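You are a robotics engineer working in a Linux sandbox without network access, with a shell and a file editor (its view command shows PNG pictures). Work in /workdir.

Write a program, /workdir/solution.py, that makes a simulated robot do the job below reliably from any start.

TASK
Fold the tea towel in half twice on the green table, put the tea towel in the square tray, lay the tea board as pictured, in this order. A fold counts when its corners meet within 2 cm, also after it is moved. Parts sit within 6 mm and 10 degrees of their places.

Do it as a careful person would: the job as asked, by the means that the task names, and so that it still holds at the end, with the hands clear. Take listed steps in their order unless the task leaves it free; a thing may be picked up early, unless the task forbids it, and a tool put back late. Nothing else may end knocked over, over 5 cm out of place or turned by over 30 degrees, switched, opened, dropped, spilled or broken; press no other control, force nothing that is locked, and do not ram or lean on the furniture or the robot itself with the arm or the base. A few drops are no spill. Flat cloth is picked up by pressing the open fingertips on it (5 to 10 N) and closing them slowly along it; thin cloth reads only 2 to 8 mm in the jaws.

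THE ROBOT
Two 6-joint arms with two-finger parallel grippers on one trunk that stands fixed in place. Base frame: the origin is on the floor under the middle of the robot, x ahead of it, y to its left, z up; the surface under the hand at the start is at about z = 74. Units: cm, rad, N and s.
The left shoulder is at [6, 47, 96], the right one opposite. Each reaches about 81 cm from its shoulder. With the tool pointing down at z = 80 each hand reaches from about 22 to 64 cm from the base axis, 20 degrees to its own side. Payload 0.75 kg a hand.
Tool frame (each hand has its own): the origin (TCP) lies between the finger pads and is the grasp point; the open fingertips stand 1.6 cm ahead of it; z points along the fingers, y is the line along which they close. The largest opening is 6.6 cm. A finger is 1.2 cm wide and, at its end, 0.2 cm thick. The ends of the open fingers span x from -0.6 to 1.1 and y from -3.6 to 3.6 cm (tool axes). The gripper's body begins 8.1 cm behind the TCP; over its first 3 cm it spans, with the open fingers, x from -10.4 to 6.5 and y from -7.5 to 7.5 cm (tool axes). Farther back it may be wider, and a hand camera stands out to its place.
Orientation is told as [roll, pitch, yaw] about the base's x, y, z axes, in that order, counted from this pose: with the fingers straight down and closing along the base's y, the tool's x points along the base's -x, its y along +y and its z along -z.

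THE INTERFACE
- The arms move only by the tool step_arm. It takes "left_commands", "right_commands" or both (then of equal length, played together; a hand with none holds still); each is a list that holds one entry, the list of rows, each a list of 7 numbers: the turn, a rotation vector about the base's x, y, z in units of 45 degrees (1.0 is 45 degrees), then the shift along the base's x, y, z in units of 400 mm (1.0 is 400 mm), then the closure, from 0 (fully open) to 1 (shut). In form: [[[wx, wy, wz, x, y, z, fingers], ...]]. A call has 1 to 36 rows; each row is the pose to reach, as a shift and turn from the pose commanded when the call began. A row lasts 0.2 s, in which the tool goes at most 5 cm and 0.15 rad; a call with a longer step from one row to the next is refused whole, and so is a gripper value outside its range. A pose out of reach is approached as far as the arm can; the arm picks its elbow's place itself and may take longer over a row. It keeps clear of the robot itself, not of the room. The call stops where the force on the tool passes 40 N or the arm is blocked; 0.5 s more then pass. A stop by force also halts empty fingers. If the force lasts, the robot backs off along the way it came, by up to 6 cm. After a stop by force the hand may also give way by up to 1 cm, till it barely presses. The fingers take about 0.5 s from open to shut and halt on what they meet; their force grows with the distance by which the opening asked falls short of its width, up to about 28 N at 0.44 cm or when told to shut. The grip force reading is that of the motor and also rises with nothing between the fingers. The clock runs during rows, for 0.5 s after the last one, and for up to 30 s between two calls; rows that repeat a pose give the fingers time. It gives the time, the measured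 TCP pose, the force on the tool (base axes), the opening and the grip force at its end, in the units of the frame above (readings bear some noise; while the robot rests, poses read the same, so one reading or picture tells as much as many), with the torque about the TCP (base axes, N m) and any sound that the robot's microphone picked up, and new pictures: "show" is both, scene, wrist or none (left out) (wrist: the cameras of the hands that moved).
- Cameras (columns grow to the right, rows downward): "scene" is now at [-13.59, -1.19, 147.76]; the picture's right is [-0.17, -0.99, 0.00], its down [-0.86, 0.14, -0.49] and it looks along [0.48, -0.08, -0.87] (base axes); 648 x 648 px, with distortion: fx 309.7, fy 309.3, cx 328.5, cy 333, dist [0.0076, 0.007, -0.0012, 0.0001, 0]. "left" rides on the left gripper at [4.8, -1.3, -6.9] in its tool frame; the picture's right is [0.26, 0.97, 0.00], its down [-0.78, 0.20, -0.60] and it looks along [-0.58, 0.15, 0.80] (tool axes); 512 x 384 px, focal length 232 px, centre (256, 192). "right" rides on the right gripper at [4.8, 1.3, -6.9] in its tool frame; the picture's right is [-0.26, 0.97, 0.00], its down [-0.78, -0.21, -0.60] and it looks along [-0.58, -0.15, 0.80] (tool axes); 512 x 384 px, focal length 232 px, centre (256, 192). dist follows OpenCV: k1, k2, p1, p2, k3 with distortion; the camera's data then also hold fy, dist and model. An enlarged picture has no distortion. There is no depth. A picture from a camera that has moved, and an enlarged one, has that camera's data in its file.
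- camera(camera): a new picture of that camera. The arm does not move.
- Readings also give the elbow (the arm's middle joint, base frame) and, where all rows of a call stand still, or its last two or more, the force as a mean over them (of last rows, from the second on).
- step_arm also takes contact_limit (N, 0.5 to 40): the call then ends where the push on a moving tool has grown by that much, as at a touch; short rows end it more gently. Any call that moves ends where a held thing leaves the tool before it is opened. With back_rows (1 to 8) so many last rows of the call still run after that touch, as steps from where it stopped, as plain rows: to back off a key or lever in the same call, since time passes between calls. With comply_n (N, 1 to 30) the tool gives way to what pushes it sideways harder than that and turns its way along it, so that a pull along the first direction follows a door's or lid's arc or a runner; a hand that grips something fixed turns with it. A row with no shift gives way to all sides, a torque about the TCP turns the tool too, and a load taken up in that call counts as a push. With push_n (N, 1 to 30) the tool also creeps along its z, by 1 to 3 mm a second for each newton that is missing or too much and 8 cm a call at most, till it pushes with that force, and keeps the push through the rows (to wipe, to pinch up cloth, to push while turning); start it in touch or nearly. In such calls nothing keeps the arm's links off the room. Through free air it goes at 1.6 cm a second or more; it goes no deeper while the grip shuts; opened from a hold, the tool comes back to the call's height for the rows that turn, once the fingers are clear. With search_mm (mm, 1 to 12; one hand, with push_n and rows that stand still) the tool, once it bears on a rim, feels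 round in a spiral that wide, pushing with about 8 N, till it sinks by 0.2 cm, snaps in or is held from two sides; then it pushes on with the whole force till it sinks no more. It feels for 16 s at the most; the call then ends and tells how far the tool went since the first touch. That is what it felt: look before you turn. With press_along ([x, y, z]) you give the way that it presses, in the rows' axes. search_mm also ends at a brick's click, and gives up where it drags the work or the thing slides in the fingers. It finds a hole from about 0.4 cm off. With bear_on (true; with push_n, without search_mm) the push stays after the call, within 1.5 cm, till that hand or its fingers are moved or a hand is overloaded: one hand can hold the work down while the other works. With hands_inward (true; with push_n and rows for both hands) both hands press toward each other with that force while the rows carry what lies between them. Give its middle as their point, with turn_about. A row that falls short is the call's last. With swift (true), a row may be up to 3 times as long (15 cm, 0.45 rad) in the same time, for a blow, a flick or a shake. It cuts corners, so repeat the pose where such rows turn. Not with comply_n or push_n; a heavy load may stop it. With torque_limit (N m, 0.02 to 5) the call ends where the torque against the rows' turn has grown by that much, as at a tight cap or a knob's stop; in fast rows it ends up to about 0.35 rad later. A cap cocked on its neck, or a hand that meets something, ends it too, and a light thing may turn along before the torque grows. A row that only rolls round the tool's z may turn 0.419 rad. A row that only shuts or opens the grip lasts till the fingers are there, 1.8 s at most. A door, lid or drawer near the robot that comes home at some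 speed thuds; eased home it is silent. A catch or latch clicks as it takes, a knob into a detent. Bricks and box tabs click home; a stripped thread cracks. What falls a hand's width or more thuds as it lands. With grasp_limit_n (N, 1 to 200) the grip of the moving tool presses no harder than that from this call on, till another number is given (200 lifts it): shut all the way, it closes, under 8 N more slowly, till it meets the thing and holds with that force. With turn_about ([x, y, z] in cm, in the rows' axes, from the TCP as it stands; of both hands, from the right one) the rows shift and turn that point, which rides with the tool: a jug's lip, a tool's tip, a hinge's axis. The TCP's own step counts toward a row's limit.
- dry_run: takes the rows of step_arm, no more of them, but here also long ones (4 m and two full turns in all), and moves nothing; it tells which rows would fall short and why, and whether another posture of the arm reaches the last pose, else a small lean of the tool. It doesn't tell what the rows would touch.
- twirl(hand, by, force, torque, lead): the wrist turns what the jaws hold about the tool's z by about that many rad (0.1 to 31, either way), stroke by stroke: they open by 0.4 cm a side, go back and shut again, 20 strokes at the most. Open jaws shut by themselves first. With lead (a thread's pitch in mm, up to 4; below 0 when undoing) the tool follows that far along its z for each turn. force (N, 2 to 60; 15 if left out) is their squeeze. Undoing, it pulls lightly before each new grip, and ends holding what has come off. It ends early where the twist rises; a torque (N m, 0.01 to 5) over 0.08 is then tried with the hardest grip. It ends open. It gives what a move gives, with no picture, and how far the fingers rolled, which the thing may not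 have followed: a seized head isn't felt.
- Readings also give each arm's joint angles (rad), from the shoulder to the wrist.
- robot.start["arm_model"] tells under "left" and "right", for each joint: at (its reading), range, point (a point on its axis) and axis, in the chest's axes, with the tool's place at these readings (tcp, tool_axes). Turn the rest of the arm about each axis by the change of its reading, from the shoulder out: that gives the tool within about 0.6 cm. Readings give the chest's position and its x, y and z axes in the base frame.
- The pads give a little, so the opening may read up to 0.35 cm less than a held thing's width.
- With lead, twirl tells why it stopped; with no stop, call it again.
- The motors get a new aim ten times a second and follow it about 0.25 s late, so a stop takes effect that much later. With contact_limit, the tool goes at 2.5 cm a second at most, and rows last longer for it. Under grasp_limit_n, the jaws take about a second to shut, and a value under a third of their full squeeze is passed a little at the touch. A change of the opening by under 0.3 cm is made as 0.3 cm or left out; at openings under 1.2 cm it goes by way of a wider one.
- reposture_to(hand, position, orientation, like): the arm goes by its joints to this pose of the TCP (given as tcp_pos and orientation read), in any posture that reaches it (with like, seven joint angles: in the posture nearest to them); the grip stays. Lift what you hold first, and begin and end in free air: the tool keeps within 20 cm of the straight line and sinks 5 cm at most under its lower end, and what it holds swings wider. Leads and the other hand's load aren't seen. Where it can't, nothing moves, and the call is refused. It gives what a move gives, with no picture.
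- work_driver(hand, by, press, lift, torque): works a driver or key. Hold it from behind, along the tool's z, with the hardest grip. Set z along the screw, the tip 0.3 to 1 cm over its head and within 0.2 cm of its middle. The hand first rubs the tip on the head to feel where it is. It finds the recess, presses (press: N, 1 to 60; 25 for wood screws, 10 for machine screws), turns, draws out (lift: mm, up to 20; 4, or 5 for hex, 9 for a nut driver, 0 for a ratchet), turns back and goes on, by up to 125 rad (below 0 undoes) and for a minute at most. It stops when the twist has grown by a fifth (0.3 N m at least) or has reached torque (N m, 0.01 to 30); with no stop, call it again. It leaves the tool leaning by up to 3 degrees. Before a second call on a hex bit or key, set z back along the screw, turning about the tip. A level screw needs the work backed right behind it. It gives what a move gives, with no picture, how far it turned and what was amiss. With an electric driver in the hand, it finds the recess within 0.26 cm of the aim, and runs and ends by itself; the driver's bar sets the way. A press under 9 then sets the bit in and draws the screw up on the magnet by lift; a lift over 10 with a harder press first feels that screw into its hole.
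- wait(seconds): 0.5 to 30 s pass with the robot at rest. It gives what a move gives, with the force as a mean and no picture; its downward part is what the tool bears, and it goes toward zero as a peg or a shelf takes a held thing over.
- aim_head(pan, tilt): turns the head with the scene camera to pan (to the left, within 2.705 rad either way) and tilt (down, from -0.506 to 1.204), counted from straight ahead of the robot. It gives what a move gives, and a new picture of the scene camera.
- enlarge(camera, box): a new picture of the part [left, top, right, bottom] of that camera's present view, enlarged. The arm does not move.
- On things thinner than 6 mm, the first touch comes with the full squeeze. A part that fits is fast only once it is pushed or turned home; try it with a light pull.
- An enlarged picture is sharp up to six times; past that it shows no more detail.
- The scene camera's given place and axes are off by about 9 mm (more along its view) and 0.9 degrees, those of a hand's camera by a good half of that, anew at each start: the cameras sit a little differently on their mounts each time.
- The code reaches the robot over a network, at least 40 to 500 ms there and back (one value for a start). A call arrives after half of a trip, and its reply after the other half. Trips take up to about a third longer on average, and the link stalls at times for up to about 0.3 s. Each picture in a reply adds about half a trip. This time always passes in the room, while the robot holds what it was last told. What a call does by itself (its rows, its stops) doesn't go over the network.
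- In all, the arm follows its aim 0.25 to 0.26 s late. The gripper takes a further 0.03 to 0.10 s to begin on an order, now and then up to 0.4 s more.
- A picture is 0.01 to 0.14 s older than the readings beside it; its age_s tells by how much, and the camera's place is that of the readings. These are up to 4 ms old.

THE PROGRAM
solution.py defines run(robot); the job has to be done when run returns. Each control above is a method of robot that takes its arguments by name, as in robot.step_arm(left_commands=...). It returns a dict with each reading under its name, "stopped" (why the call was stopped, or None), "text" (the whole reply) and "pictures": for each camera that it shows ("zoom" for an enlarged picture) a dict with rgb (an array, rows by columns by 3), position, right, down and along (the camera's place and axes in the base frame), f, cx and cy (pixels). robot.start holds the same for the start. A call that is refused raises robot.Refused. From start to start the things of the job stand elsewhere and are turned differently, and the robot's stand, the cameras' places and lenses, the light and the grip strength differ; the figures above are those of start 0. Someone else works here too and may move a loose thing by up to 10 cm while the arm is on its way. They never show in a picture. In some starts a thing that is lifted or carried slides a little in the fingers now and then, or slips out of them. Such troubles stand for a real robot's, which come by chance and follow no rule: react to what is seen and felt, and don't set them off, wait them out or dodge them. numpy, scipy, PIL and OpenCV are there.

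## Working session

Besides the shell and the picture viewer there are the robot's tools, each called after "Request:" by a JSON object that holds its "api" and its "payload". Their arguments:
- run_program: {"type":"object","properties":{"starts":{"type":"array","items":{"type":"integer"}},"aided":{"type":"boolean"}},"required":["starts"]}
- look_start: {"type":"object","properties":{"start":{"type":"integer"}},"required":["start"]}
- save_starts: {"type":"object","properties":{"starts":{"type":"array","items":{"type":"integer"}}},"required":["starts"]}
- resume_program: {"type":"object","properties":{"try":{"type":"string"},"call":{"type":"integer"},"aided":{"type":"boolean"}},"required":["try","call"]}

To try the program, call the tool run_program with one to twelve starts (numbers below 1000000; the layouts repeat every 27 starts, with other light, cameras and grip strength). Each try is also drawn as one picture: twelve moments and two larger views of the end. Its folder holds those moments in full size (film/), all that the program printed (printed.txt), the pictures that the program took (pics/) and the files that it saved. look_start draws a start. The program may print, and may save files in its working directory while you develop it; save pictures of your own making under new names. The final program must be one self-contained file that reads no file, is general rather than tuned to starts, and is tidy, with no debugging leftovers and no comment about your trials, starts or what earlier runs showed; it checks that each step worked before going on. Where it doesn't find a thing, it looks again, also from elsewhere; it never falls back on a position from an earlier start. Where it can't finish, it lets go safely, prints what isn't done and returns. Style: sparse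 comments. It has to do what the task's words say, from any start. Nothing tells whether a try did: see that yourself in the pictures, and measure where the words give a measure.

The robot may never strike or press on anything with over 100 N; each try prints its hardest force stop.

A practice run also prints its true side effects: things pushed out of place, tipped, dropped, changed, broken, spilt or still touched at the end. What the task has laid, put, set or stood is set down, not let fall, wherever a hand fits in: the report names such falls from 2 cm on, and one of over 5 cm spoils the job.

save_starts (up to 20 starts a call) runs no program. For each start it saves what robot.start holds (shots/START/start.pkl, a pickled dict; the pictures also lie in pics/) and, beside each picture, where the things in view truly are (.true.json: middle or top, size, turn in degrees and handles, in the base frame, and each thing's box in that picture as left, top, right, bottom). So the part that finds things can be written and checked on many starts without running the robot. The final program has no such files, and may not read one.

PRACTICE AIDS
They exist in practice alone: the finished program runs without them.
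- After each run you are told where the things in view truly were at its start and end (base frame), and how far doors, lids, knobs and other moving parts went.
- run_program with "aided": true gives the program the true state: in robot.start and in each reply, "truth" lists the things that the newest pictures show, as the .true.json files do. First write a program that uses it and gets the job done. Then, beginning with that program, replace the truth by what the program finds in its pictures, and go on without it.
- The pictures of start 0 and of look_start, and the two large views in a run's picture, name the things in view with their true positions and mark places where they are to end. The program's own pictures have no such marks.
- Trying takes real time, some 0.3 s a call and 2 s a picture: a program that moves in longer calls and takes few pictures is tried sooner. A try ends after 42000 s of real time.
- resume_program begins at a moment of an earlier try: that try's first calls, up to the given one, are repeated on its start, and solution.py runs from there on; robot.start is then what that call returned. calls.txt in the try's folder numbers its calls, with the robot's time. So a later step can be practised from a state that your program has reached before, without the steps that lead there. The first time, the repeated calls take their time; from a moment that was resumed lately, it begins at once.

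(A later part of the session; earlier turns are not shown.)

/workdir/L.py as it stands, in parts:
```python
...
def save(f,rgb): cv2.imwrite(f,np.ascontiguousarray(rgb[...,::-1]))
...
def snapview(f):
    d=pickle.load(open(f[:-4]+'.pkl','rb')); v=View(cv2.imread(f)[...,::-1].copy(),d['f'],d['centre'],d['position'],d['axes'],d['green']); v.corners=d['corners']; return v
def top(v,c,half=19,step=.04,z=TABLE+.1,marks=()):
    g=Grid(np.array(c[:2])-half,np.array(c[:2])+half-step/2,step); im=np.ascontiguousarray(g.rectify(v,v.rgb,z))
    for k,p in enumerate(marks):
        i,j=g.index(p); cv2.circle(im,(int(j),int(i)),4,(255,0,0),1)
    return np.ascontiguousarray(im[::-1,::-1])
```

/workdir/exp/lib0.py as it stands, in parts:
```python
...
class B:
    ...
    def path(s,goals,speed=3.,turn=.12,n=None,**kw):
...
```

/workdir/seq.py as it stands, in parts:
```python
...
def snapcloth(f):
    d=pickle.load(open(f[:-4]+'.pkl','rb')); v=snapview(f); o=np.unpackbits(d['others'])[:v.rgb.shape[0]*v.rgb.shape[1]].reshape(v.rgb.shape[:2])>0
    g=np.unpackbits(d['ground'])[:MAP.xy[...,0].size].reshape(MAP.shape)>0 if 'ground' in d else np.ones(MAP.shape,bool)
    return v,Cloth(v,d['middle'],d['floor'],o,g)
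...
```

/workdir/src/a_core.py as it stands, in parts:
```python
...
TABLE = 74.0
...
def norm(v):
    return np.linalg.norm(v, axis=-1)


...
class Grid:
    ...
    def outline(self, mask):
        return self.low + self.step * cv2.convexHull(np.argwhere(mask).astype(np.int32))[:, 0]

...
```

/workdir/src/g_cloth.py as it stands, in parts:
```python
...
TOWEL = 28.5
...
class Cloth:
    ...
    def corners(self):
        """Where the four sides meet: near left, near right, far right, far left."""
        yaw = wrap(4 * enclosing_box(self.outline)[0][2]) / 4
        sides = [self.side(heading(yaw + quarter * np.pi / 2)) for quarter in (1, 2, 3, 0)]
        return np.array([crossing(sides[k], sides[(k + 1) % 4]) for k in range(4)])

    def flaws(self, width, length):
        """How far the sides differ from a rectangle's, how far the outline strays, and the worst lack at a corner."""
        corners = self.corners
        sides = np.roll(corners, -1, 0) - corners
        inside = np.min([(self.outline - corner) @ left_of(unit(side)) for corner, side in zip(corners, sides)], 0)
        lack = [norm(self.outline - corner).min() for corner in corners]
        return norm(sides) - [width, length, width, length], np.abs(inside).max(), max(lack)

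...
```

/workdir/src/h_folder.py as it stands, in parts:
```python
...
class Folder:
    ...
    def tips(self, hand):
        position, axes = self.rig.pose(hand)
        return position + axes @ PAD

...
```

```bash
cd /workdir && cat exp/dev.py exp/t3.py exp/e13.py; cat build.sh lg.sh; cat seq.py
```

```text
import pickle, time, sys
np.set_printoptions(linewidth=200,suppress=True,precision=2)
_log=open('log.txt','w'); _t0=time.time()
def log(*a): print(*a,file=_log,flush=True)
class Spy:
    def __init__(s,robot): s._r=robot; s.start=robot.start; s.Refused=robot.Refused; s.n=0; s.truth={}; s.t=0; s._note(robot.start)
    def _note(s,r):
        s.t=r.get('time_s',s.t)
        if r.get('truth'):
            s.things=r['truth']; s.truth.update({t['name']:t for t in r['truth']})
    def __getattr__(s,k):
        f=getattr(s._r,k)
        def g(**kw):
            r=f(**kw); s.n+=1; s._note(r)
            if r.get('stopped'): log('   [call',s.n,'stopped]',r['stopped'][:90])
            return r
        return g
def say(rig,h,tag=''):
    l=rig.reading; p,R=rig.pose(h)
    log(f'#{rig.robot.n} t={rig.robot.t} rt={time.time()-_t0:.0f}',tag,h,p,lean_and_yaw(h,p,R),'F',l[h+'_ft_force'],'open',l[h+'_opening'],l[h+'_grip_force'])
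_adj=adjust
def adjust(rig,s,b):
    b,m=_adj(rig,s,b); log('adjust',b,[c[0][0] for c in s],m); return b,m
def dump_cal(rig,board,**kw):
    pickle.dump(dict(errors=rig.errors,head=rig.head_errors,board=board,mount=rig.mount,lens=rig.lens['scene'].__dict__,**kw),open('calib.pkl','wb'))
import functools, traceback
def trace(cls,*names):
    for name in names:
        def wrapit(f,name=name):
            @functools.wraps(f)
            def g(self,*a,**k):
                def sh(x):
                    if isinstance(x,Thing): return f'{x.kind.name}{x.foot}y{x.yaw:.2f}p{x.proof:.2f}'
                    if isinstance(x,Kind): return x.name
                    if isinstance(x,Cloth): return ''
                    if isinstance(x,Plan): return f'<{x.hand} c{x.cost:.1f} l{np.degrees(x.lean):.0f} {np.degrees(x.taking):.0f}>{np.degrees(x.setting):.0f}>'
                    if isinstance(x,np.ndarray): return str(x) if x.size<9 else '.'
                    if isinstance(x,(tuple,list)): return '('+','.join(map(sh,x))+')'
                    if callable(x): return 'f'
                    if isinstance(x,float): return f'{x:.2f}'
                    return str(x)[:60]
                rb=self.rig.robot; pre=' '.join(map(sh,a)); n0=rb.n
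                r=f(self,*a,**k)
                log(f'#{n0}-{rb.n} t={rb.t} rt={time.time()-_t0:.0f} {name} {pre} -> {sh(r)}')
                return r
            return g
        setattr(cls,name,wrapit(getattr(cls,name)))
def begin(robot):
    robot=Spy(robot); rig=Rig(robot); rig.park(); rig.aim_head(-0.08,0.87); pano=rig.raw_panorama(); board=calibrate(rig,pano)
    scene=Scene(rig,board,rig.calibrated('scene',pano)); dump_cal(rig,board,pano=pano.__dict__)
    log('scene',board,scene.tray,[(t.kind.name,t.foot[:2],round(t.proof,2)) for t in scene.loose])
    b=robot.truth.get('bamboo tea board'); robot.gauge=np.array(b['centre'][:2])-board[:2] if b else np.zeros(2); log('gauge',robot.gauge)
    return robot,rig,scene
KN={'cup stand':'cup stand','cup':'celadon cup','pot':'small clay pot','infuser':'steel infuser','lid':'clay lid'}
def true_of(rig,scene,kind,foot):
    T=[t for t in getattr(rig.robot,'things',[]) if t['name']==KN[kind.name]]
    if not T: return None
    t=min(T,key=lambda t:norm(np.array(t['centre'][:2])-foot[:2]))
    return np.r_[np.array(t['centre'][:2])-rig.robot.gauge,t['foot_top_z'][0]],t.get('tilt')
def watch_porter():
    trace(Porter,'approach','take','carry','lay','set_aside','search')
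    for name in ('observe','in_hand'):
        def w(f,name=name):
            def g(self,hand,a,*b):
                r=f(self,hand,a,*b); kind=a if b else a.kind; exp=b[0] if b else a.foot; got=r if b else (r.foot if r else None)
                t=true_of(self.rig,self.scene,kind,exp)
                log(f'   #{self.rig.robot.n} {name} {kind.name} exp',exp,'seen-exp',None if got is None else got-exp,'true-exp',t and t[0]-exp,'tilt',t and t[1],'' if b or not r else f'proof {r.proof:.2f} yaw {r.yaw:.2f}','open',self.rig.opening(hand))
                return r
            return g
        setattr(Porter,name,w(getattr(Porter,name)))
    def wg(f):
        def g(self,hand,position=None,axes=None,opening=None,**k):
            r=f(self,hand,position,axes,opening,**k)
            if position is not None: log('      go',position,'err',self.position(hand)-position)
            return r
        return g
    Rig.go=wg(Rig.go)
def final_report(rig,scene):
    rig.park(); rig.look('scene',at(scene.board,TABLE),22); T=rig.robot.things
    b=[t for t in T if 'tea board' in t['name']][0]; B=np.array([*b['centre'][:2],np.radians(b['yaw'])])
    for t in T:
        if t['name'] in KN.values():
            p=(np.array(t['centre'][:2])-B[:2])@rz(B[2])[:2,:2]; R=np.vstack([POT_RING,STAND_RINGS]); d=(p-R)[np.argmin(norm(p-R))]
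            log('FINAL',t['name'],d,'off %.2f'%norm(d),t['foot_top_z'],'tilt',t['tilt'],'yaw',t['yaw']-b['yaw'] if 'pot' in t['name'] else '')
def save_state(rig,scene,name='state',**kw):
    d=dict(rig={k:v for k,v in rig.__dict__.items() if k not in('robot','reading','lens')},lens={k:dict(rgb=v.rgb,f=v.f,centre=v.centre,position=v.position,axes=v.axes) for k,v in rig.lens.items()},
      scene={k:v for k,v in scene.__dict__.items() if k not in('rig','view','loose','laid')},loose=[(KINDS.index(t.kind),t.foot,t.yaw,t.proof) for t in scene.loose],laid=[(KINDS.index(t.kind),t.foot,t.yaw,t.proof) for t in scene.laid],gauge=rig.robot.gauge,n=rig.robot.n,**kw)
    rig.reading=rig.robot.wait(seconds=0.5); d['n']=rig.robot.n
    pickle.dump(d,open(name+'.pkl','wb')); log('STATE',name,'call',rig.robot.n,'t',rig.robot.t)
def load_state(robot,path):
    d=pickle.load(open(path,'rb')); robot=Spy(robot); robot.n=d['n']; robot.gauge=d['gauge']
    rig=Rig.__new__(Rig); rig.__dict__.update(d['rig']); rig.robot=robot; rig.reading=robot.start; rig.lens={k:View(**v) for k,v in d['lens'].items()}
    scene=Scene.__new__(Scene); scene.__dict__.update(d['scene']); scene.rig=rig
    scene.loose,scene.laid=[[Thing(KINDS[k],f,y,p) for k,f,y,p in d[n]] for n in('loose','laid')]
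    return robot,rig,scene
def towel_truth(rig):
    t=rig.robot.truth['tea towel']; return np.array(t['own_corners'])-at(rig.robot.gauge,0.)
def snap(rig,c,tag='',margin=21,z=TABLE,cam='scene'):
    v=rig.look(cam,at(c,z),margin); t=rig.robot.truth.get('tea towel',{})
    cv2.imwrite(f's{rig.robot.n:03d}_{tag}.png',v.rgb[...,::-1]); pickle.dump(dict(f=v.f,centre=v.centre,position=v.position,axes=v.axes,green=v.green,corners=towel_truth(rig)),open(f's{rig.robot.n:03d}_{tag}.pkl','wb'))
    log(f'#{rig.robot.n} t={rig.robot.t} rt={time.time()-_t0:.0f} SNAP {tag}',np.round(towel_truth(rig),1).tolist(),'open',t.get('lies_open'),'top',t.get('top_z'),'jaws',[rig.opening(h) for h in HANDS]); return v
def fingers(rig,h):
    p,a=rig.pose(h); o=rig.opening(h)/2
    return np.round([p+a@(PAD+[0,s*o,0])-[0,0,TABLE] for s in (1,-1)],2).tolist()
def watch_folder(detail=False):
    trace(Folder,'fetch','coax','unpinch','spread_by_one','stretch','trail','put_down','fold_once','fold_again','to_tray','lies_flat')
    def wrapm(name,after,before=None):
        f=getattr(Folder,name)
        def g(self,*a,**k):
            if before: before(self,*a)
            r=f(self,*a,**k); after(self,r,*a); return r
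        setattr(Folder,name,g)
    def after_pinch(self,r,grips,*a):
        log(f'#{self.rig.robot.n} t={self.rig.robot.t} pinch',r,[(h,g.xy,round(np.degrees(g.yaw)),round(np.degrees(g.pitch)),'tip-aim',self.tips(h)-at(g.xy,TABLE),self.rig.opening(h)) for h,g in grips.items()])
    wrapm('pinch',after_pinch)
    def after_plan(self,r,cloth): log('   plan',round(float(next(cloth.pairs())[0]),1),r and r[1:])
    wrapm('plan_spreading',after_plan)
    if detail:
        def mid(self): 
            hs=[h for h in HANDS if self.tips(h)[2]<TABLE+25] or HANDS; return np.mean([self.tips(h) for h in hs],0)
        def sn(self,tag): m=mid(self); snap(self.rig,m[:2],tag,13,max(TABLE,m[2]-6))
        def after_follow(self,r,steps):
            log('      follow',r,[(h,self.tips(h)-[0,0,TABLE],'err',self.rig.position(h)-p[0]) for h,p in steps[-1].items()])
            if len(steps)>1: sn(self,'f')
        wrapm('follow',after_follow)
        wrapm('press',lambda self,r,grips,*a:log('      pressed',[(h,self.tips(h)-at(g.xy,TABLE)) for h,g in grips.items()]))
    def look(self,points,margin=3.0,floor=TABLE):
        rig=self.rig; view=rig.look("scene",at(points,floor),margin); t=rig.robot.truth.get('tea towel',{})
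        n=f's{rig.robot.n:03d}'; cv2.imwrite(n+'.png',view.rgb[...,::-1]); tr=towel_truth(rig) if t else None
        pickle.dump(dict(f=view.f,centre=view.centre,position=view.position,axes=view.axes,green=view.green,corners=tr,floor=floor,ground=np.packbits(self.scene.ground),middle=(np.min(points,0)+np.max(points,0))/2,others=np.packbits(grown(self.scene.pixels_of_things(view),3))),open(n+'.pkl','wb'))
        log(f'#{rig.robot.n} t={rig.robot.t} rt={time.time()-_t0:.0f} SNAP',None if tr is None else np.round(tr-[0,0,TABLE],1).tolist(),'top',t.get('top_z'))
        return Cloth(view,(np.min(points,0)+np.max(points,0))/2,floor,grown(self.scene.pixels_of_things(view),3),self.scene.ground)
    Folder.look=look
def flaws(cl,w,l):
    try: log('   flaws',cl.flaws(w,l),'corners',cl.corners.tolist() and np.round(cl.corners,1).tolist())
    except Trouble as e: log('   flaws',e)
def mism(rig):
    c=towel_truth(rig); return np.round(np.sort(cdist(c,c)[np.triu_indices(4,1)]),1).tolist()
def resume(robot,path,detail=True):
    d=pickle.load(open(path,'rb')); robot,rig,scene=load_state(robot,path); watch_folder(detail)
    F=Folder.__new__(Folder); F.rig,F.scene,F.porter=rig,scene,Porter(rig,scene); F.place=d['place']; F.home=F.place-2.3*AHEAD; F.zone=within(at(F.place,0.),FOLDING_SIZE,MAP.xy); F.map_room()
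    return robot,rig,scene,F
import os
def rel(rig):
    c=towel_truth(rig); return np.round(c-c[np.argmin(c[:,2])],1).tolist()
def wrist_snap(F,xy,floor,tag):
    rig=F.rig; p=holding('left',xy,floor-TABLE+10,bearing('left',xy))
    rig.move({'left':[(p[0]+5*UP,p[1],JAW),(*p,None)]}); snap(rig,xy,tag,7,floor,'left'); rig.park()
def true_step(rig):
    t=rig.robot.truth['tea towel']; c=towel_truth(rig); mid=np.array(t['centre'][:2])-rig.robot.gauge
    return c,mid
def run(robot):
    global INSET
    robot,rig,scene=begin(robot); watch_folder(); trace(Porter,'set_aside')
    F=Folder(rig,scene,Porter(rig,scene)); 
    INSET=3.6 if int(robot.truth['tea towel']['own_corners'][0][0]*10)%2 else 2.1
    log('zone',F.place,os.getcwd(),'INSET',INSET); print('INSET',INSET)
    prep=F.prepare; k=[0]
    def prepare(area=False):
        cl=prep(area); k[0]+=1; save_state(rig,scene,f'st{k[0]}',place=F.place); flaws(cl,TOWEL,TOWEL)
        if 6<k[0]<10 and not F.lies_flat(cl,2.0): raise Trouble('enough')
        return cl
    F.prepare=prepare
    pd=F.plan_drawing; last={}
    def plan_drawing(m,o,hasty=False):
        r=pd(m,o,hasty)
        if not hasty: last['on']=r[4]; log('   drawing',r[0],r[1],r[4])
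        return r
    F.plan_drawing=plan_drawing
    try:
        cl=F.spread(); print('flat after',k[0]-1); log('white near',cl.whiteness(-AHEAD),cl.middle_line())
        if F.fold_once(cl):
            k[0]=10; cl=F.prepare(); flaws(cl,TOWEL/2,TOWEL); print('fold1',mism(rig)[:2]); log('white near',cl.whiteness(-AHEAD),cl.middle_line())
            if F.fold_again(cl):
                cl=F.prepare(); flaws(cl,TOWEL/2,TOWEL/2); print('fold2',mism(rig)[-1],rel(rig))
                if F.to_tray(cl):
                    snap(rig,scene.tray[:2],'tray',14); print('tray',mism(rig)[-1],rel(rig)); save_state(rig,scene,'tray',place=F.place,on=last['on'])
                    for i in range(2):
                        c=towel_truth(rig); wrist_snap(F,(c[:,:2].mean(0)+scene.tray[:2])/2,TRAY_FLOOR,'w')
                        c=towel_truth(rig); out=-last['on']; d=c[:,:2]@out; top=np.argmin(d); step=d.max()-d[top]
                        if not 1.3<step<3.6: break
                        side=left_of(out)*np.sign(left_of(out)@(scene.tray[:2]-c[top,:2]))
                        F.coax(c[top,:2]+step*out+2.2*side,out,step,TRAY_FLOOR); snap(rig,scene.tray[:2],'tray',14); print('coax',mism(rig)[-1],rel(rig))
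    except Trouble as e: print('trouble',e)
    except Exception: log(traceback.format_exc()); print('crash')
#!/bin/bash
# build.sh            -> final; build.sh exp/eN.py -> with dev hooks
cd /workdir
if [ -z "$1" ]; then cat src/*.py > solution.py; else cat src/*.py exp/dev.py "$@" > solution.py; fi
python3 -c "import ast;ast.parse(open('solution.py').read())"
#!/bin/bash
# lg.sh RUN start...
r=$1; shift
for s in "$@"; do echo == $s; grep -v -e adjust -e '^scene' -e gauge -e STATE -e set_aside -e lies_flat ${X:+-e "$X"} runs/${r}_start$s/log.txt | sed 's/array//g; s/np.float64//g; s/np.True_/T/; s/np.False_/F/; s/ rt=[0-9]*//; s/  */ /g' | cut -c1-${W:-200}; done
# seq.py RUN starts... : rows of top views of the snaps
from L import *
import sys
def snapcloth(f):
    d=pickle.load(open(f[:-4]+'.pkl','rb')); v=snapview(f); o=np.unpackbits(d['others'])[:v.rgb.shape[0]*v.rgb.shape[1]].reshape(v.rgb.shape[:2])>0
    g=np.unpackbits(d['ground'])[:MAP.xy[...,0].size].reshape(MAP.shape)>0 if 'ground' in d else np.ones(MAP.shape,bool)
    return v,Cloth(v,d['middle'],d['floor'],o,g)
def row(d,n,size=260,half=21,skip=0):
    ims=[]
    for f in sorted(glob.glob(d+'/s[0-9]*.png'))[skip:][:n]:
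        v=snapview(f); c=v.corners.mean(0) if v.corners is not None else [44,0]
        im=top(v,c,half,2*half/size); im=cv2.resize(im,(size,size)); cv2.putText(im,d.split('start')[1]+':'+os.path.basename(f)[1:-4]+' (%.0f,%.0f)'%tuple(c[:2]),(3,14),0,.45,(255,255,0),1); ims.append(im)
    return np.hstack(ims+[np.zeros((size,size,3),np.uint8)]*(n-len(ims)))
if __name__=='__main__':
    n=int(os.environ.get('N',6)); save('pics/a.png',np.vstack([row(f'runs/{sys.argv[1]}_start{s}',n,int(os.environ.get('S',260)),int(os.environ.get('H',21)),int(os.environ.get('K',0))) for s in sys.argv[2:]]))
```

```bash
cd /workdir && cat exp/e23.py exp/e24.py exp/e22.py; W=230 ./lg.sh 060 14 | head -70; ls runs | tail -20
```

```text
SRC='/workdir/runs/060_start7/st2.pkl'
def mid_resume(robot,path,n,closed=HANDS):
    robot,rig,scene,F=resume(robot,path,False); robot.n=n
    for h in HANDS:
        rig.closure[h]=1.0 if h in closed else 0.0; rig.aim[h]=rig.joints(h)-sag(rig.joints(h))
    return robot,rig,scene,F
def sides(rig):
    c=towel_truth(rig); return np.round(norm(c-np.roll(c,-1,0)),1),np.round(c[:,2]-TABLE,1)
def run(robot):
    robot,rig,scene,F=mid_resume(robot,SRC,119)
    try:
        def sn(tag): snap(rig,F.place+[8,0],tag,17); log('   sides',*sides(rig),[fingers(rig,h) for h in HANDS])
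        sn('a')
        rig.move({h:[(None,None,None)] for h in HANDS},rows=4,push_n=3.0,**PRESSING); sn('b')
        rig.move({h:[(rig.position(h)+[2.2,0,0],None,4.0)] for h in HANDS},rows=6,push_n=3.0,**PRESSING); sn('c')
        rig.move({h:[(rig.position(h)+[2.0,0.7*SIDE[h],0],None,None)] for h in HANDS},rows=5,push_n=3.0,**PRESSING); sn('d')
        F.leave(HANDS); sn('e')
    except Exception: log(traceback.format_exc()); print('crash')
def run(robot):
    robot,rig,scene,F=mid_resume(robot,SRC,119); trace(Folder,'pull_apart')
    try:
        rig.move({h:[(None,None,None)] for h in HANDS},rows=4,push_n=3.0,**PRESSING)
        rig.move({h:[(rig.position(h)+[1.0,0,0],None,4.0)] for h in HANDS},rows=6,push_n=3.0,**PRESSING)
        F.leave(HANDS)
        for k in range(4):
            cl=F.look(F.place+[2,0]+SQUARE*32); log('   sides',*sides(rig)); flaws(cl,TOWEL,TOWEL)
            if k==3 or not F.smooth(cl): break
    except Exception: log(traceback.format_exc()); print('crash')
SRC='/workdir/runs/056_start14/h2.pkl'
def rel(rig):
    c=towel_truth(rig); return np.round(c-c[0],1).tolist()
def square(F,edge,out,width,d,drop,floor,push=5.0):
    rig=F.rig; xy=edge-out*width/2
    ways=[w for f in (-1,1) for w in F.grips_at('left',xy,angle_of(f*left_of(out)),floor=floor)]
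    g=min(ways,key=lambda w:w[0])[1]; g.tilt=-np.sign(left_of(heading(g.yaw))@out)*drop/width; g={'left':g}
    F.hover(g,width); F.press(g,push); log('  landed',F.tips('left')-at(xy,floor),g['left'].pitch,fingers(rig,'left')); snap(rig,F.tips('left')[:2],'land',4,floor,'left')
    for k in (0.5,1):
        rig.move({'left':[(None,None,width-k*d)]},rows=3,push_n=push,**PRESSING)
        snap(rig,F.tips('left')[:2],'i',4,floor,'left'); log(rel(rig),fingers(rig,'left'))
    rig.go('left',rig.position('left')+3*UP,rows=2); rig.park()
def run(robot):
    robot,rig,scene,F=resume(robot,SRC,False)
    try:
        cl=F.look(F.place+SQUARE*24); print(mism(rig))
        c=towel_truth(rig)[:,:2]
        square(F,c[0]+[-0.4,-2.2],-AHEAD,3.8,1.9,0.3,TABLE); cl=F.look(F.place+SQUARE*24); print('stop',mism(rig),rel(rig))
        c=towel_truth(rig)[:,:2]
        if c[3,0]-c[0,0]>0.9:
            square(F,c[0]+[0.6,-2.2],-AHEAD,3.0,1.0,0.15,TABLE); cl=F.look(F.place+SQUARE*24); print('pin',mism(rig),rel(rig))
    except Exception: log(traceback.format_exc()); print('crash')
== 14
zone [43.2 0. ] /workdir/runs/060_start14 INSET 2.1
#85 t=119.8 SNAP [[44.7, 4.7, 0.1], [45.7, -7.1, 0.1], [57.1, -11.8, 0.1], [58.5, 6.2, 0.1]] top 79.5
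 flaws (([-17.69, -1.01, -2.17, -12.29]), (5.450915762809469), (12.37558073094055)) corners [[43.0, 1.2], [44.1, -9.5], [70.2, -17.9], [58.6, 5.7]]
#86-93 t=138.3 fetch -> True
#98 t=139.3 SNAP [[33.7, 7.5, 0.1], [38.0, -4.3, 0.1], [47.4, -12.9, 0.1], [48.7, 10.9, 0.1]] top 79.0
 flaws (([ -3.49, -11.24, -11.01, -8.12]), (4.3506728154390455), (5.21242076476425)) corners [[30.0, 6.5], [41.8, -15.6], [56.5, -6.4], [50.1, 9.9]]
 plan 22.6 (1, F)
#104 t=156.8 pinch True [('left', ([49.42, 6. ]), 292, 30, 'tip-aim', ([-0.28, 0.1 , 0.26]), 0.34), ('right', ([47.21, -8.13]), 69, 30, 'tip-aim', ([0.26, 0.12, 0.37]), 0.23)]
#106-112 t=169.8 stretch -> 21.51
#121 t=184.9 SNAP [[29.6, 13.9, 0.1], [30.9, -14.0, 1.0], [58.7, -13.4, 0.2], [57.7, 14.0, 0.1]] top 75.4
 flaws (([-0.39, -1.55, 0.33, -0.7 ]), (0.6004930947974167), (0.5260606087505365)) corners [[29.8, 13.6], [31.3, -14.5], [58.3, -14.0], [57.6, 14.8]]
white near 0.9999959508674388 ([([44.09, 14.21]), ([ 45.02, -14.24])], ([ 0.04, -1. ]))
#127 t=199.4 pinch True [('left', ([44.77, 12.33]), -88, 0, 'tip-aim', ([-0.47, 0.2 , 0.07]), 0.23), ('right', ([ 45.54, -12.31]), -88, 0, 'tip-aim', ([-0.38, -0.25, 0.17]), 0.16)]
#122-133 t=218.4 fold_once -> True
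#138 t=219.4 SNAP [[28.3, 6.0, 0.4], [53.4, 5.2, 0.1], [54.8, 6.2, 0.1], [26.7, 6.5, 0.5]] top 75.8
 flaws (([-14.02, 0.17, -14.23, -0.62]), (0.9067764190679863), (1.1674583884702678)) corners [[27.2, 6.3], [26.6, -8.2], [55.3, -8.0], [55.0, 6.3]]
 flaws (([ 0.23, 0.17, 0.02, -0.62]), (0.9067764190679863), (1.1674583884702678)) corners [[27.2, 6.3], [26.6, -8.2], [55.3, -8.0], [55.0, 6.3]]
white near 0.9999695622925483 ([([41. , 6.38]), ([41.32, -8.2 ])], ([-0.01, -1. ]))
#144 t=238.5 pinch True [('right', ([41.36, -5.1 ]), 89, 32, 'tip-aim', ([0.15, 0.2 , 0.43]), 0.61)]
#151 t=255.5 pinch True [('left', ([40.97, 3.88]), -91, 41, 'tip-aim', ([ 0.04, -0.25, 0.24]), 0.25)]
#139-157 t=270.8 fold_again -> True
#162 t=271.8 SNAP [[22.8, -3.5, 0.9], [32.8, -3.7, 0.1], [31.0, 6.8, 0.4], [28.3, -0.5, 0.1]] top 77.6
 flaws (([ -4.85, -12.7 , -13.61, -3.94]), (5.719369893721527), (11.94447679475717)) corners [[17.5, 8.0], [28.2, -13.1], [43.5, -9.2], [42.0, 5.6]]
 flaws (([ 9.4 , 1.55, 0.64, 10.31]), (5.719369893721527), (11.94447679475717)) corners [[17.5, 8.0], [28.2, -13.1], [43.5, -9.2], [42.0, 5.6]]
 drawing 2.5926500619092114 Grip(xy=([36.32, -0.39]), yaw=(-1.1036475772878243), pitch=(0.20943951023931956), tilt=-0.05, floor=74.0) [0.17 0.99]
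#168 t=285.9 pinch True [('left', ([36.32, -0.39]), -63, 12, 'tip-aim', ([0.09, 0.01, 0.24]), 0.2)]
#163-173 t=298.9 to_tray -> True
#174 t=298.9 SNAP tray [[50.3, 16.2, 74.1], [54.1, 21.5, 74.1], [51.3, 25.0, 74.6], [51.6, 30.4, 74.6]] open 0.3 top 78.7 jaws [6.61, 6.61]
#177 t=302.8 SNAP w [[50.3, 16.2, 74.1], [54.1, 21.5, 74.1], [51.3, 25.0, 74.6], [51.6, 30.4, 74.6]] open 0.3 top 78.7 jaws [6.61, 6.61]
054_start14
055_start14
056_start14
057_start14
058_start14
059_start14
060_start0
060_start1
060_start14
060_start18
060_start21
060_start23
060_start24
060_start3
060_start4
060_start5
060_start7
060_start9
061_start7
062_start7
```

```bash
cd /workdir; cat L.py ff.py
```

```text
import glob,json,pickle,os
exec(''.join(open(f).read() for f in sorted(glob.glob('/workdir/src/*.py'))))
np.set_printoptions(linewidth=200,suppress=True,precision=2)
def load(f):
    p=json.load(open(f[:-4]+'.json')); p['rgb']=cv2.imread(f)[...,::-1].copy(); return View.of(p)
def save(f,rgb): cv2.imwrite(f,np.ascontiguousarray(rgb[...,::-1]))
def asview(d): return View(d['rgb'],d['f'],d['centre'],d['position'],d['axes'])
def rig_of(d):
    c=pickle.load(open(d+'/calib.pkl','rb')); r=Rig.__new__(Rig); r.errors=c['errors']; r.head_errors=c['head']; r.mount=c['mount']; r.green={k:load(d+f'/pics/000_{k}.png').table_colour() for k in ('scene','left','right')}; return r,c
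def snapview(f):
    d=pickle.load(open(f[:-4]+'.pkl','rb')); v=View(cv2.imread(f)[...,::-1].copy(),d['f'],d['centre'],d['position'],d['axes'],d['green']); v.corners=d['corners']; return v
def top(v,c,half=19,step=.04,z=TABLE+.1,marks=()):
    g=Grid(np.array(c[:2])-half,np.array(c[:2])+half-step/2,step); im=np.ascontiguousarray(g.rectify(v,v.rgb,z))
    for k,p in enumerate(marks):
        i,j=g.index(p); cv2.circle(im,(int(j),int(i)),4,(255,0,0),1)
    return np.ascontiguousarray(im[::-1,::-1])
from fake import *
import sys
np.set_printoptions(precision=1,suppress=True)
class FC:
    def __init__(s,c,l,w): s.corners=np.array([c+[-l/2,w/2],c+[-l/2,-w/2],c+[l/2,-w/2],c+[l/2,w/2]]); s.c=c; s.w=w
    def middle_line(s,*a): return [s.c+[0,s.w/2],s.c-[0,s.w/2]],np.array([0,-1.])
tiles=[]
for s in map(int,sys.argv[1:]):
    t0=time.time(); S=fake_scene(s); P=Porter(None,S); S.survey=lambda:None
    def carry(t,p,pl): t.foot=p.foot; print('.',end=''); return True
    P.carry=carry; F=Folder(None,S,P); P.clear(F.zone); F.map_room(); out=[]
    st={}
    def pinch(g,w): st.setdefault('g',{}).update(g); st['ok']=1; return True
    def follow(steps,**k): st['last']=steps[-1]; return True
    F.pinch=pinch; F.follow=follow; F.lift=follow; F.release=lambda *a:None; F.put_down=lambda:None
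    F.tips=lambda h:at(st['g'][h].xy,TABLE)
    tip=lambda h:st['last'][h][0]+st['last'][h][1]@PAD
    for sense in (1,-1):
        c_,L_=F.laying(19,sense); out.append('lay%d c%.1f '%(sense,c_)+('none' if L_ is None else '%.0f>%.0f'%tuple((x['left'][0]+x['left'][1]@PAD)[0]-F.place[0] for x in (L_[0],L_[-1]))+' z%.1f'%((L_[-1]['left'][0]+L_[-1]['left'][1]@PAD)[2]-TABLE)))
        if sense==1: lx=(L_[-1]['left'][0]+L_[-1]['left'][1]@PAD)[0]-F.place[0]-10.6
    im=np.zeros(MAP.shape+(3,),np.uint8); im[S.ground]=(70,110,70)
    if not F.fold_once(FC(F.place+[lx,0],28.5,28.5)): out.append('H1 FAIL')
    else:
        c=(tip('left')+tip('right'))[:2]/2+[0,5.6]; out.append(f'strip {c-F.place}')
        if not F.fold_again(FC(c,28.5,14.3)): out.append('H2 FAIL')
        else:
            c=(tip('left')+tip('right'))[:2]/2-[5.5,0]; out.append(f'sq {c-F.place}'); cost,grip,steps,swept,on=F.plan_drawing(c,AHEAD)
            if cost==np.inf: out.append('TRAY FAIL')
            else:
                out.append(f'tray c{cost:.1f} p{np.degrees(grip.pitch):.0f} on{np.degrees(angle_of(on)):.0f}/{np.degrees(wrap(4*S.tray[2])/4)+90:.0f} in{len(P.standing_in(swept))} lean{max(np.degrees(np.arccos(-x["left"][1][2,2])) for x in steps):.0f}'); im[swept]=(160,160,160)
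                for x in steps: im[MAP.index((x['left'][0]+x['left'][1]@PAD))]=(0,0,255)
    h=S.heights(towel=0); im[h>TABLE]=im[h>TABLE]//2+np.clip((h[h>TABLE]-TABLE)*20+30,0,127)[:,None].astype(np.uint8)*np.array([0,1,1],np.uint8)
    im=np.ascontiguousarray(im[::-1,::-1]); cv2.putText(im,f'{s}',(2,14),0,.5,(255,255,255)); cv2.imwrite(f'/tmp/ff{s:02d}.png',im)
    print(s,F.place,' | '.join(out),round(time.time()-t0),flush=True)
```

```bash
cd /workdir && cat > an60.py <<'E'
from seq import *
run=sys.argv[1]
for d in sorted(glob.glob(f'runs/{run}_start*')):
    for f in sorted(glob.glob(d+'/s[0-9][0-9][0-9].png')):
        v,c=snapcloth(f)
        if c.area<520: continue
        try: sides,stray,lack=c.flaws(TOWEL,TOWEL)
        except Trouble: print(f,'no sides'); continue
        T=v.corners; tips=c.tips; P=np.array([c.outline[i] for i,_,_ in tips]); 
        k=np.argmin(cdist(c.corners,P),1); m=np.array([tips[j][2] for j in k]); j=np.argmin(cdist(P[k],T[:,:2]),1); e=norm(P[k]-T[j,:2])
        print(f[5:].replace('_start',':'),'A%.2f'%(c.area/TOWEL**2),'sides',np.round(sides,1),'stray %.1f lack %.1f'%(stray,lack),'match',np.round(m,2),'err',np.round(e,1),'z',np.round(T[j,2]-TABLE,1))
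E
python3 an60.py 060; python3 an60.py 062
```

```text
060:0/s112.png A0.86 sides [-0.2 -4.6 -0.7 -3.2] stray 1.3 lack 0.5 match [0.96 0.97 0.56 0.72] err [0.2 0.2 0.2 2.5] z [0.2 0.1 0.1 0.1]
060:0/s135.png A0.91 sides [-0.3 -4.6  0.4 -0.2] stray 2.3 lack 1.5 match [0.97 0.96 0.94 0.83] err [0.5 0.1 0.1 0.8] z [0.7 0.1 0.1 1.1]
060:0/s153.png A0.85 sides [ 0.2 -5.2 -0.1 -3.5] stray 1.1 lack 1.4 match [0.96 0.96 0.93 0.59] err [0.3 0.2 0.1 0.4] z [0.8 0.2 0.1 0.3]
060:0/s171.png A0.90 sides [-1.  -2.1  0.5 -3.1] stray 1.6 lack 1.5 match [0.87 0.95 0.94 0.79] err [0.7 0.2 0.1 0.9] z [0.9 0.2 0.1 1.3]
060:0/s189.png A0.84 sides [ 0.4 -4.1 -1.1 -4. ] stray 1.0 lack 1.2 match [0.95 0.97 0.93 0.66] err [0.4 0.2 0.  2.6] z [0.8 0.2 0.1 0.1]
060:1/s134.png A0.72 sides [-0.3 -7.3  0.  -6.6] stray 3.0 lack 2.4 match [0.94 0.58 0.65 0.64] err [0.2 2.4 2.  3.1] z [0.2 0.1 0.1 0.1]
060:1/s153.png A0.92 sides [ 0.1 -3.1 -0.4 -0. ] stray 2.6 lack 1.8 match [0.97 0.52 0.79 0.91] err [0.3 2.7 1.2 0.3] z [0.1 0.1 1.3 0.3]
060:1/s170.png A0.85 sides [ 0.1 -3.6 -0.2 -4.4] stray 1.7 lack 2.3 match [0.97 0.86 0.78 0.84] err [0.2 0.2 0.1 8.1] z [0.1 0.1 0.1 0.1]
060:1/s193.png A0.94 sides [ 0.2 -3.5  0.1  0.9] stray 1.4 lack 1.7 match [0.96 0.5  0.96 0.92] err [0.3 1.7 0.2 0.4] z [0.2 0.1 0.2 0.3]
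060:1/s211.png A0.79 sides [ 0.2 -5.8  0.2 -5.9] stray 1.4 lack 1.2 match [0.97 0.84 0.58 0.55] err [0.3 0.3 0.4 1.7] z [0.2 0.1 0.5 0.1]
060:14/s121.png A0.96 sides [-0.4 -1.5  0.3 -0.7] stray 0.6 lack 0.5 match [0.96 0.85 0.75 0.71] err [0.4 0.6 0.2 0.5] z [0.1 1.  0.2 0.1]
060:18/s109.png A0.90 sides [-0.4 -3.7  0.3 -1.8] stray 1.3 lack 1.5 match [0.94 0.97 0.5  0.89] err [0.6 0.2 2.2 0.2] z [0.1 0.1 0.1 0.1]
060:18/s147.png A0.76 sides [ -0.7   1.3  -2.3 -12. ] stray 3.8 lack 2.4 match [0.56 0.95 0.87 0.95] err [0.2 0.2 0.1 0.4] z [0.1 0.1 0.1 0.3]
060:18/s167.png A0.92 sides [-0.  -1.7 -1.4 -1.3] stray 1.5 lack 2.0 match [0.94 0.96 0.84 0.59] err [0.5 0.3 0.1 0.2] z [0.3 0.1 0.1 0.1]
060:23/s130.png A0.74 sides [-0.2 -7.6 -0.4 -7.5] stray 1.5 lack 0.8 match [0.95 0.96 0.58 0.61] err [0.2 0.2 2.  3.7] z [0.1 0.1 0.3 0.1]
060:23/s152.png A0.90 sides [-0.5 -3.8  0.1 -0.8] stray 1.4 lack 1.2 match [0.97 0.54 0.97 0.95] err [0.1 3.3 0.2 0.2] z [0.1 0.1 0.1 0.1]
060:24/s146.png A0.90 sides [-0.5 -2.9  0.3 -2.6] stray 0.9 lack 1.3 match [0.95 0.97 0.95 0.61] err [0.5 0.3 0.1 2.2] z [0.2 0.1 0.1 0.1]
060:24/s168.png A0.87 sides [-0.4 -1.3  0.3 -5.1] stray 1.4 lack 2.1 match [0.47 0.96 0.96 0.73] err [0.5 0.3 0.1 1. ] z [0.1 0.1 0.1 0.1]
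060:24/s185.png A0.86 sides [-0.4 -3.7 -0.3 -3.5] stray 1.8 lack 1.9 match [0.93 0.96 0.52 0.82] err [0.6 0.3 3.7 2.5] z [0.3 0.1 0.1 0.1]
060:24/s204.png A0.84 sides [-0.1 -6.2  0.4 -3. ] stray 0.7 lack 1.1 match [0.81 0.92 0.95 0.74] err [0.5 0.7 0.  1.1] z [0.1 1.  0.1 0.1]
060:24/s221.png A0.91 sides [-0.2 -2.7  0.1 -2. ] stray 2.0 lack 2.6 match [0.94 0.97 0.66 0.84] err [0.7 0.3 0.1 2.2] z [0.4 0.4 0.1 0.1]
060:24/s238.png A0.93 sides [-1.4 -2.1  0.3 -0.5] stray 1.2 lack 1.4 match [0.93 0.95 0.96 0.78] err [0.4 0.5 0.2 1. ] z [0.2 0.5 0.1 0.1]
060:3/s128.png A0.94 sides [-0.2 -3.3 -0.2  0.4] stray 1.5 lack 2.0 match [0.95 0.95 0.82 0.87] err [0.9 0.5 2.6 0.4] z [0.1 0.2 0.3 0.1]
060:3/s145.png A0.96 sides [-0.6 -0.4  0.1 -1.1] stray 1.8 lack 0.8 match [0.89 0.89 0.96 0.95] err [1.  0.5 0.3 1. ] z [0.1 0.1 0.1 0.4]
060:3/s162.png A0.92 sides [ 0.  -1.4 -0.7 -2.3] stray 1.0 lack 1.2 match [0.89 0.96 0.81 0.86] err [1.4 0.4 0.6 3.6] z [0.7 0.1 0.1 0.1]
060:3/s179.png A0.78 sides [ 0.1 -4.4  0.3 -9. ] stray 4.1 lack 0.8 match [0.68 0.45 0.87 0.88] err [0.9 1.  3.1 3.5] z [0.5 1.4 0.1 0.1]
060:3/s196.png A0.80 sides [-2.4 -1.4 -4.4 -3.5] stray 1.5 lack 2.0 match [0.81 0.57 0.65 0.82] err [0.8 2.4 1.7 0.9] z [0.1 0.1 1.1 0.2]
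060:4/s148.png A0.81 sides [-0.2 -6.3  0.2 -5. ] stray 0.6 lack 0.6 match [0.94 0.97 0.87 0.76] err [0.3 0.2 0.1 0.1] z [0.1 0.1 0.1 0.1]
060:4/s171.png A0.96 sides [-0.4 -1.  -0.1 -0.4] stray 1.3 lack 1.5 match [0.96 0.95 0.97 0.95] err [0.2 0.2 0.3 0.2] z [0.1 0.1 0.1 0.1]
060:5/s126.png A0.88 sides [-0.4 -4.6 -0.  -2.1] stray 1.3 lack 1.8 match [0.95 0.96 0.67 0.87] err [0.2 0.1 0.9 0.2] z [0.2 0.1 0.1 0.1]
060:5/s149.png A0.88 sides [-1.1 -3.3  0.3 -2.2] stray 2.3 lack 1.0 match [0.89 0.61 0.95 0.97] err [0.2 3.3 0.2 0.2] z [0.1 0.1 0.1 0.1]
060:5/s166.png A0.88 sides [-0.  -3.9 -0.2 -3. ] stray 0.9 lack 1.0 match [0.98 0.97 0.5  0.49] err [0.2 0.1 1.  0.1] z [0.4 0.2 0.1 0.1]
060:5/s184.png A0.88 sides [-0.8 -1.6  0.2 -4.3] stray 1.6 lack 1.3 match [0.86 0.97 0.97 0.94] err [0.4 0.1 0.3 0.1] z [0.9 0.1 0.1 0.3]
060:5/s201.png A0.88 sides [-0.1 -5.1  0.1 -2.1] stray 1.3 lack 1.6 match [0.97 0.97 0.55 0.63] err [0.2 0.  2.1 0.2] z [0.1 0.1 0.1 0.1]
060:7/s128.png A0.90 sides [-0.4 -4.3  0.6 -1.6] stray 0.9 lack 1.0 match [0.95 0.96 0.94 0.75] err [0.1 0.1 0.2 0.3] z [0.2 0.2 0.1 0.1]
060:7/s146.png A0.85 sides [-0.5 -3.9  0.3 -2. ] stray 3.3 lack 1.8 match [0.94 0.86 0.96 0.95] err [0.3 0.2 0.2 0.3] z [0.1 0.2 0.1 0.1]
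060:7/s164.png A0.92 sides [ 0.  -2.8 -0.4 -1.6] stray 1.0 lack 0.8 match [0.95 0.97 0.96 0.73] err [0.2 0.1 0.2 0.2] z [0.1 0.3 0.1 0.1]
060:7/s181.png A0.87 sides [-1.1 -4.1  0.3 -1.7] stray 2.6 lack 1.0 match [0.96 0.97 0.97 0.96] err [0.3 0.1 0.2 0.3] z [0.1 0.3 0.1 0.1]
060:7/s199.png A0.90 sides [-0.1 -3.7 -0.2 -1.8] stray 1.0 lack 0.8 match [0.96 0.96 0.97 0.68] err [0.1 0.2 0.3 0.2] z [0.1 0.3 0.1 0.1]
060:9/s124.png A0.93 sides [-0.7 -2.2  0.2 -1.8] stray 1.2 lack 0.2 match [0.95 0.96 0.73 0.77] err [0.3 0.1 0.3 1.6] z [0.3 0.1 0.1 0.1]
060:9/s141.png A0.93 sides [-0.7 -1.8  0.3 -1.5] stray 1.5 lack 1.1 match [0.73 0.95 0.95 0.96] err [0.1 0.2 0.2 0.3] z [0.1 0.4 0.1 0.2]
062:7/s124.png A0.93 sides [-0.3 -3.8  0.6 -0.8] stray 0.8 lack 0.9 match [0.94 0.95 0.93 0.88] err [0.2 0.2 0.2 0.2] z [0.2 0.2 0.1 0.1]
062:7/s132.png A0.99 sides [-0.6  0.1  0.  -0.2] stray 0.6 lack 0.7 match [0.94 0.95 0.95 0.97] err [0.3 0.1 0.2 0.2] z [0.2 0.2 0.1 0.1]
062:7/s140.png A0.97 sides [-0.8 -1.2 -0.1 -0.2] stray 0.4 lack 0.5 match [0.96 0.96 0.96 0.95] err [0.1 0.  0.2 0.2] z [0.2 0.2 0.1 0.1]
062:7/s148.png A0.99 sides [-0.8 -0.4 -0.  -0.4] stray 0.3 lack 0.3 match [0.94 0.97 0.97 0.97] err [0.2 0.1 0.3 0.3] z [0.2 0.2 0.1 0.1]
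```

```bash
cd /workdir && cat > /tmp/v.py <<'E'
import os,sys; os.chdir('/workdir'); sys.path.insert(0,'/workdir')
from seq import *
ims=[]
for a in sys.argv[1:]:
    r,s,n=a.split(':'); f=f'runs/{r}_start{s}/s{n}.png'; v=snapview(f); c=v.corners.mean(0)
    im=top(v,c,18,36/400,marks=v.corners[:,:2]); im=cv2.resize(im,(400,400)); cv2.putText(im,a,(3,14),0,.5,(255,255,0),1); ims.append(im)
while len(ims)%4: ims.append(ims[0]*0)
save('pics/a.png',np.vstack([np.hstack(ims[i:i+4]) for i in range(0,len(ims),4)]))
E
cp /tmp/v.py tv.py; python3 tv.py 060:0:189 060:23:152 060:5:149 060:24:146 060:18:109 060:1:153 060:3:128 060:5:201; grep -H INSET runs/060_start*/printed.txt | tr '\n' ' '
```

```text
runs/060_start0/printed.txt:INSET 3.6 runs/060_start1/printed.txt:INSET 3.6 runs/060_start14/printed.txt:INSET 2.1 runs/060_start18/printed.txt:INSET 3.6 runs/060_start23/printed.txt:INSET 3.6 runs/060_start24/printed.txt:INSET 3.6 runs/060_start3/printed.txt:INSET 2.1 runs/060_start4/printed.txt:INSET 3.6 runs/060_start5/printed.txt:INSET 3.6 runs/060_start7/printed.txt:INSET 3.6 runs/060_start9/printed.txt:INSET 2.1 
```

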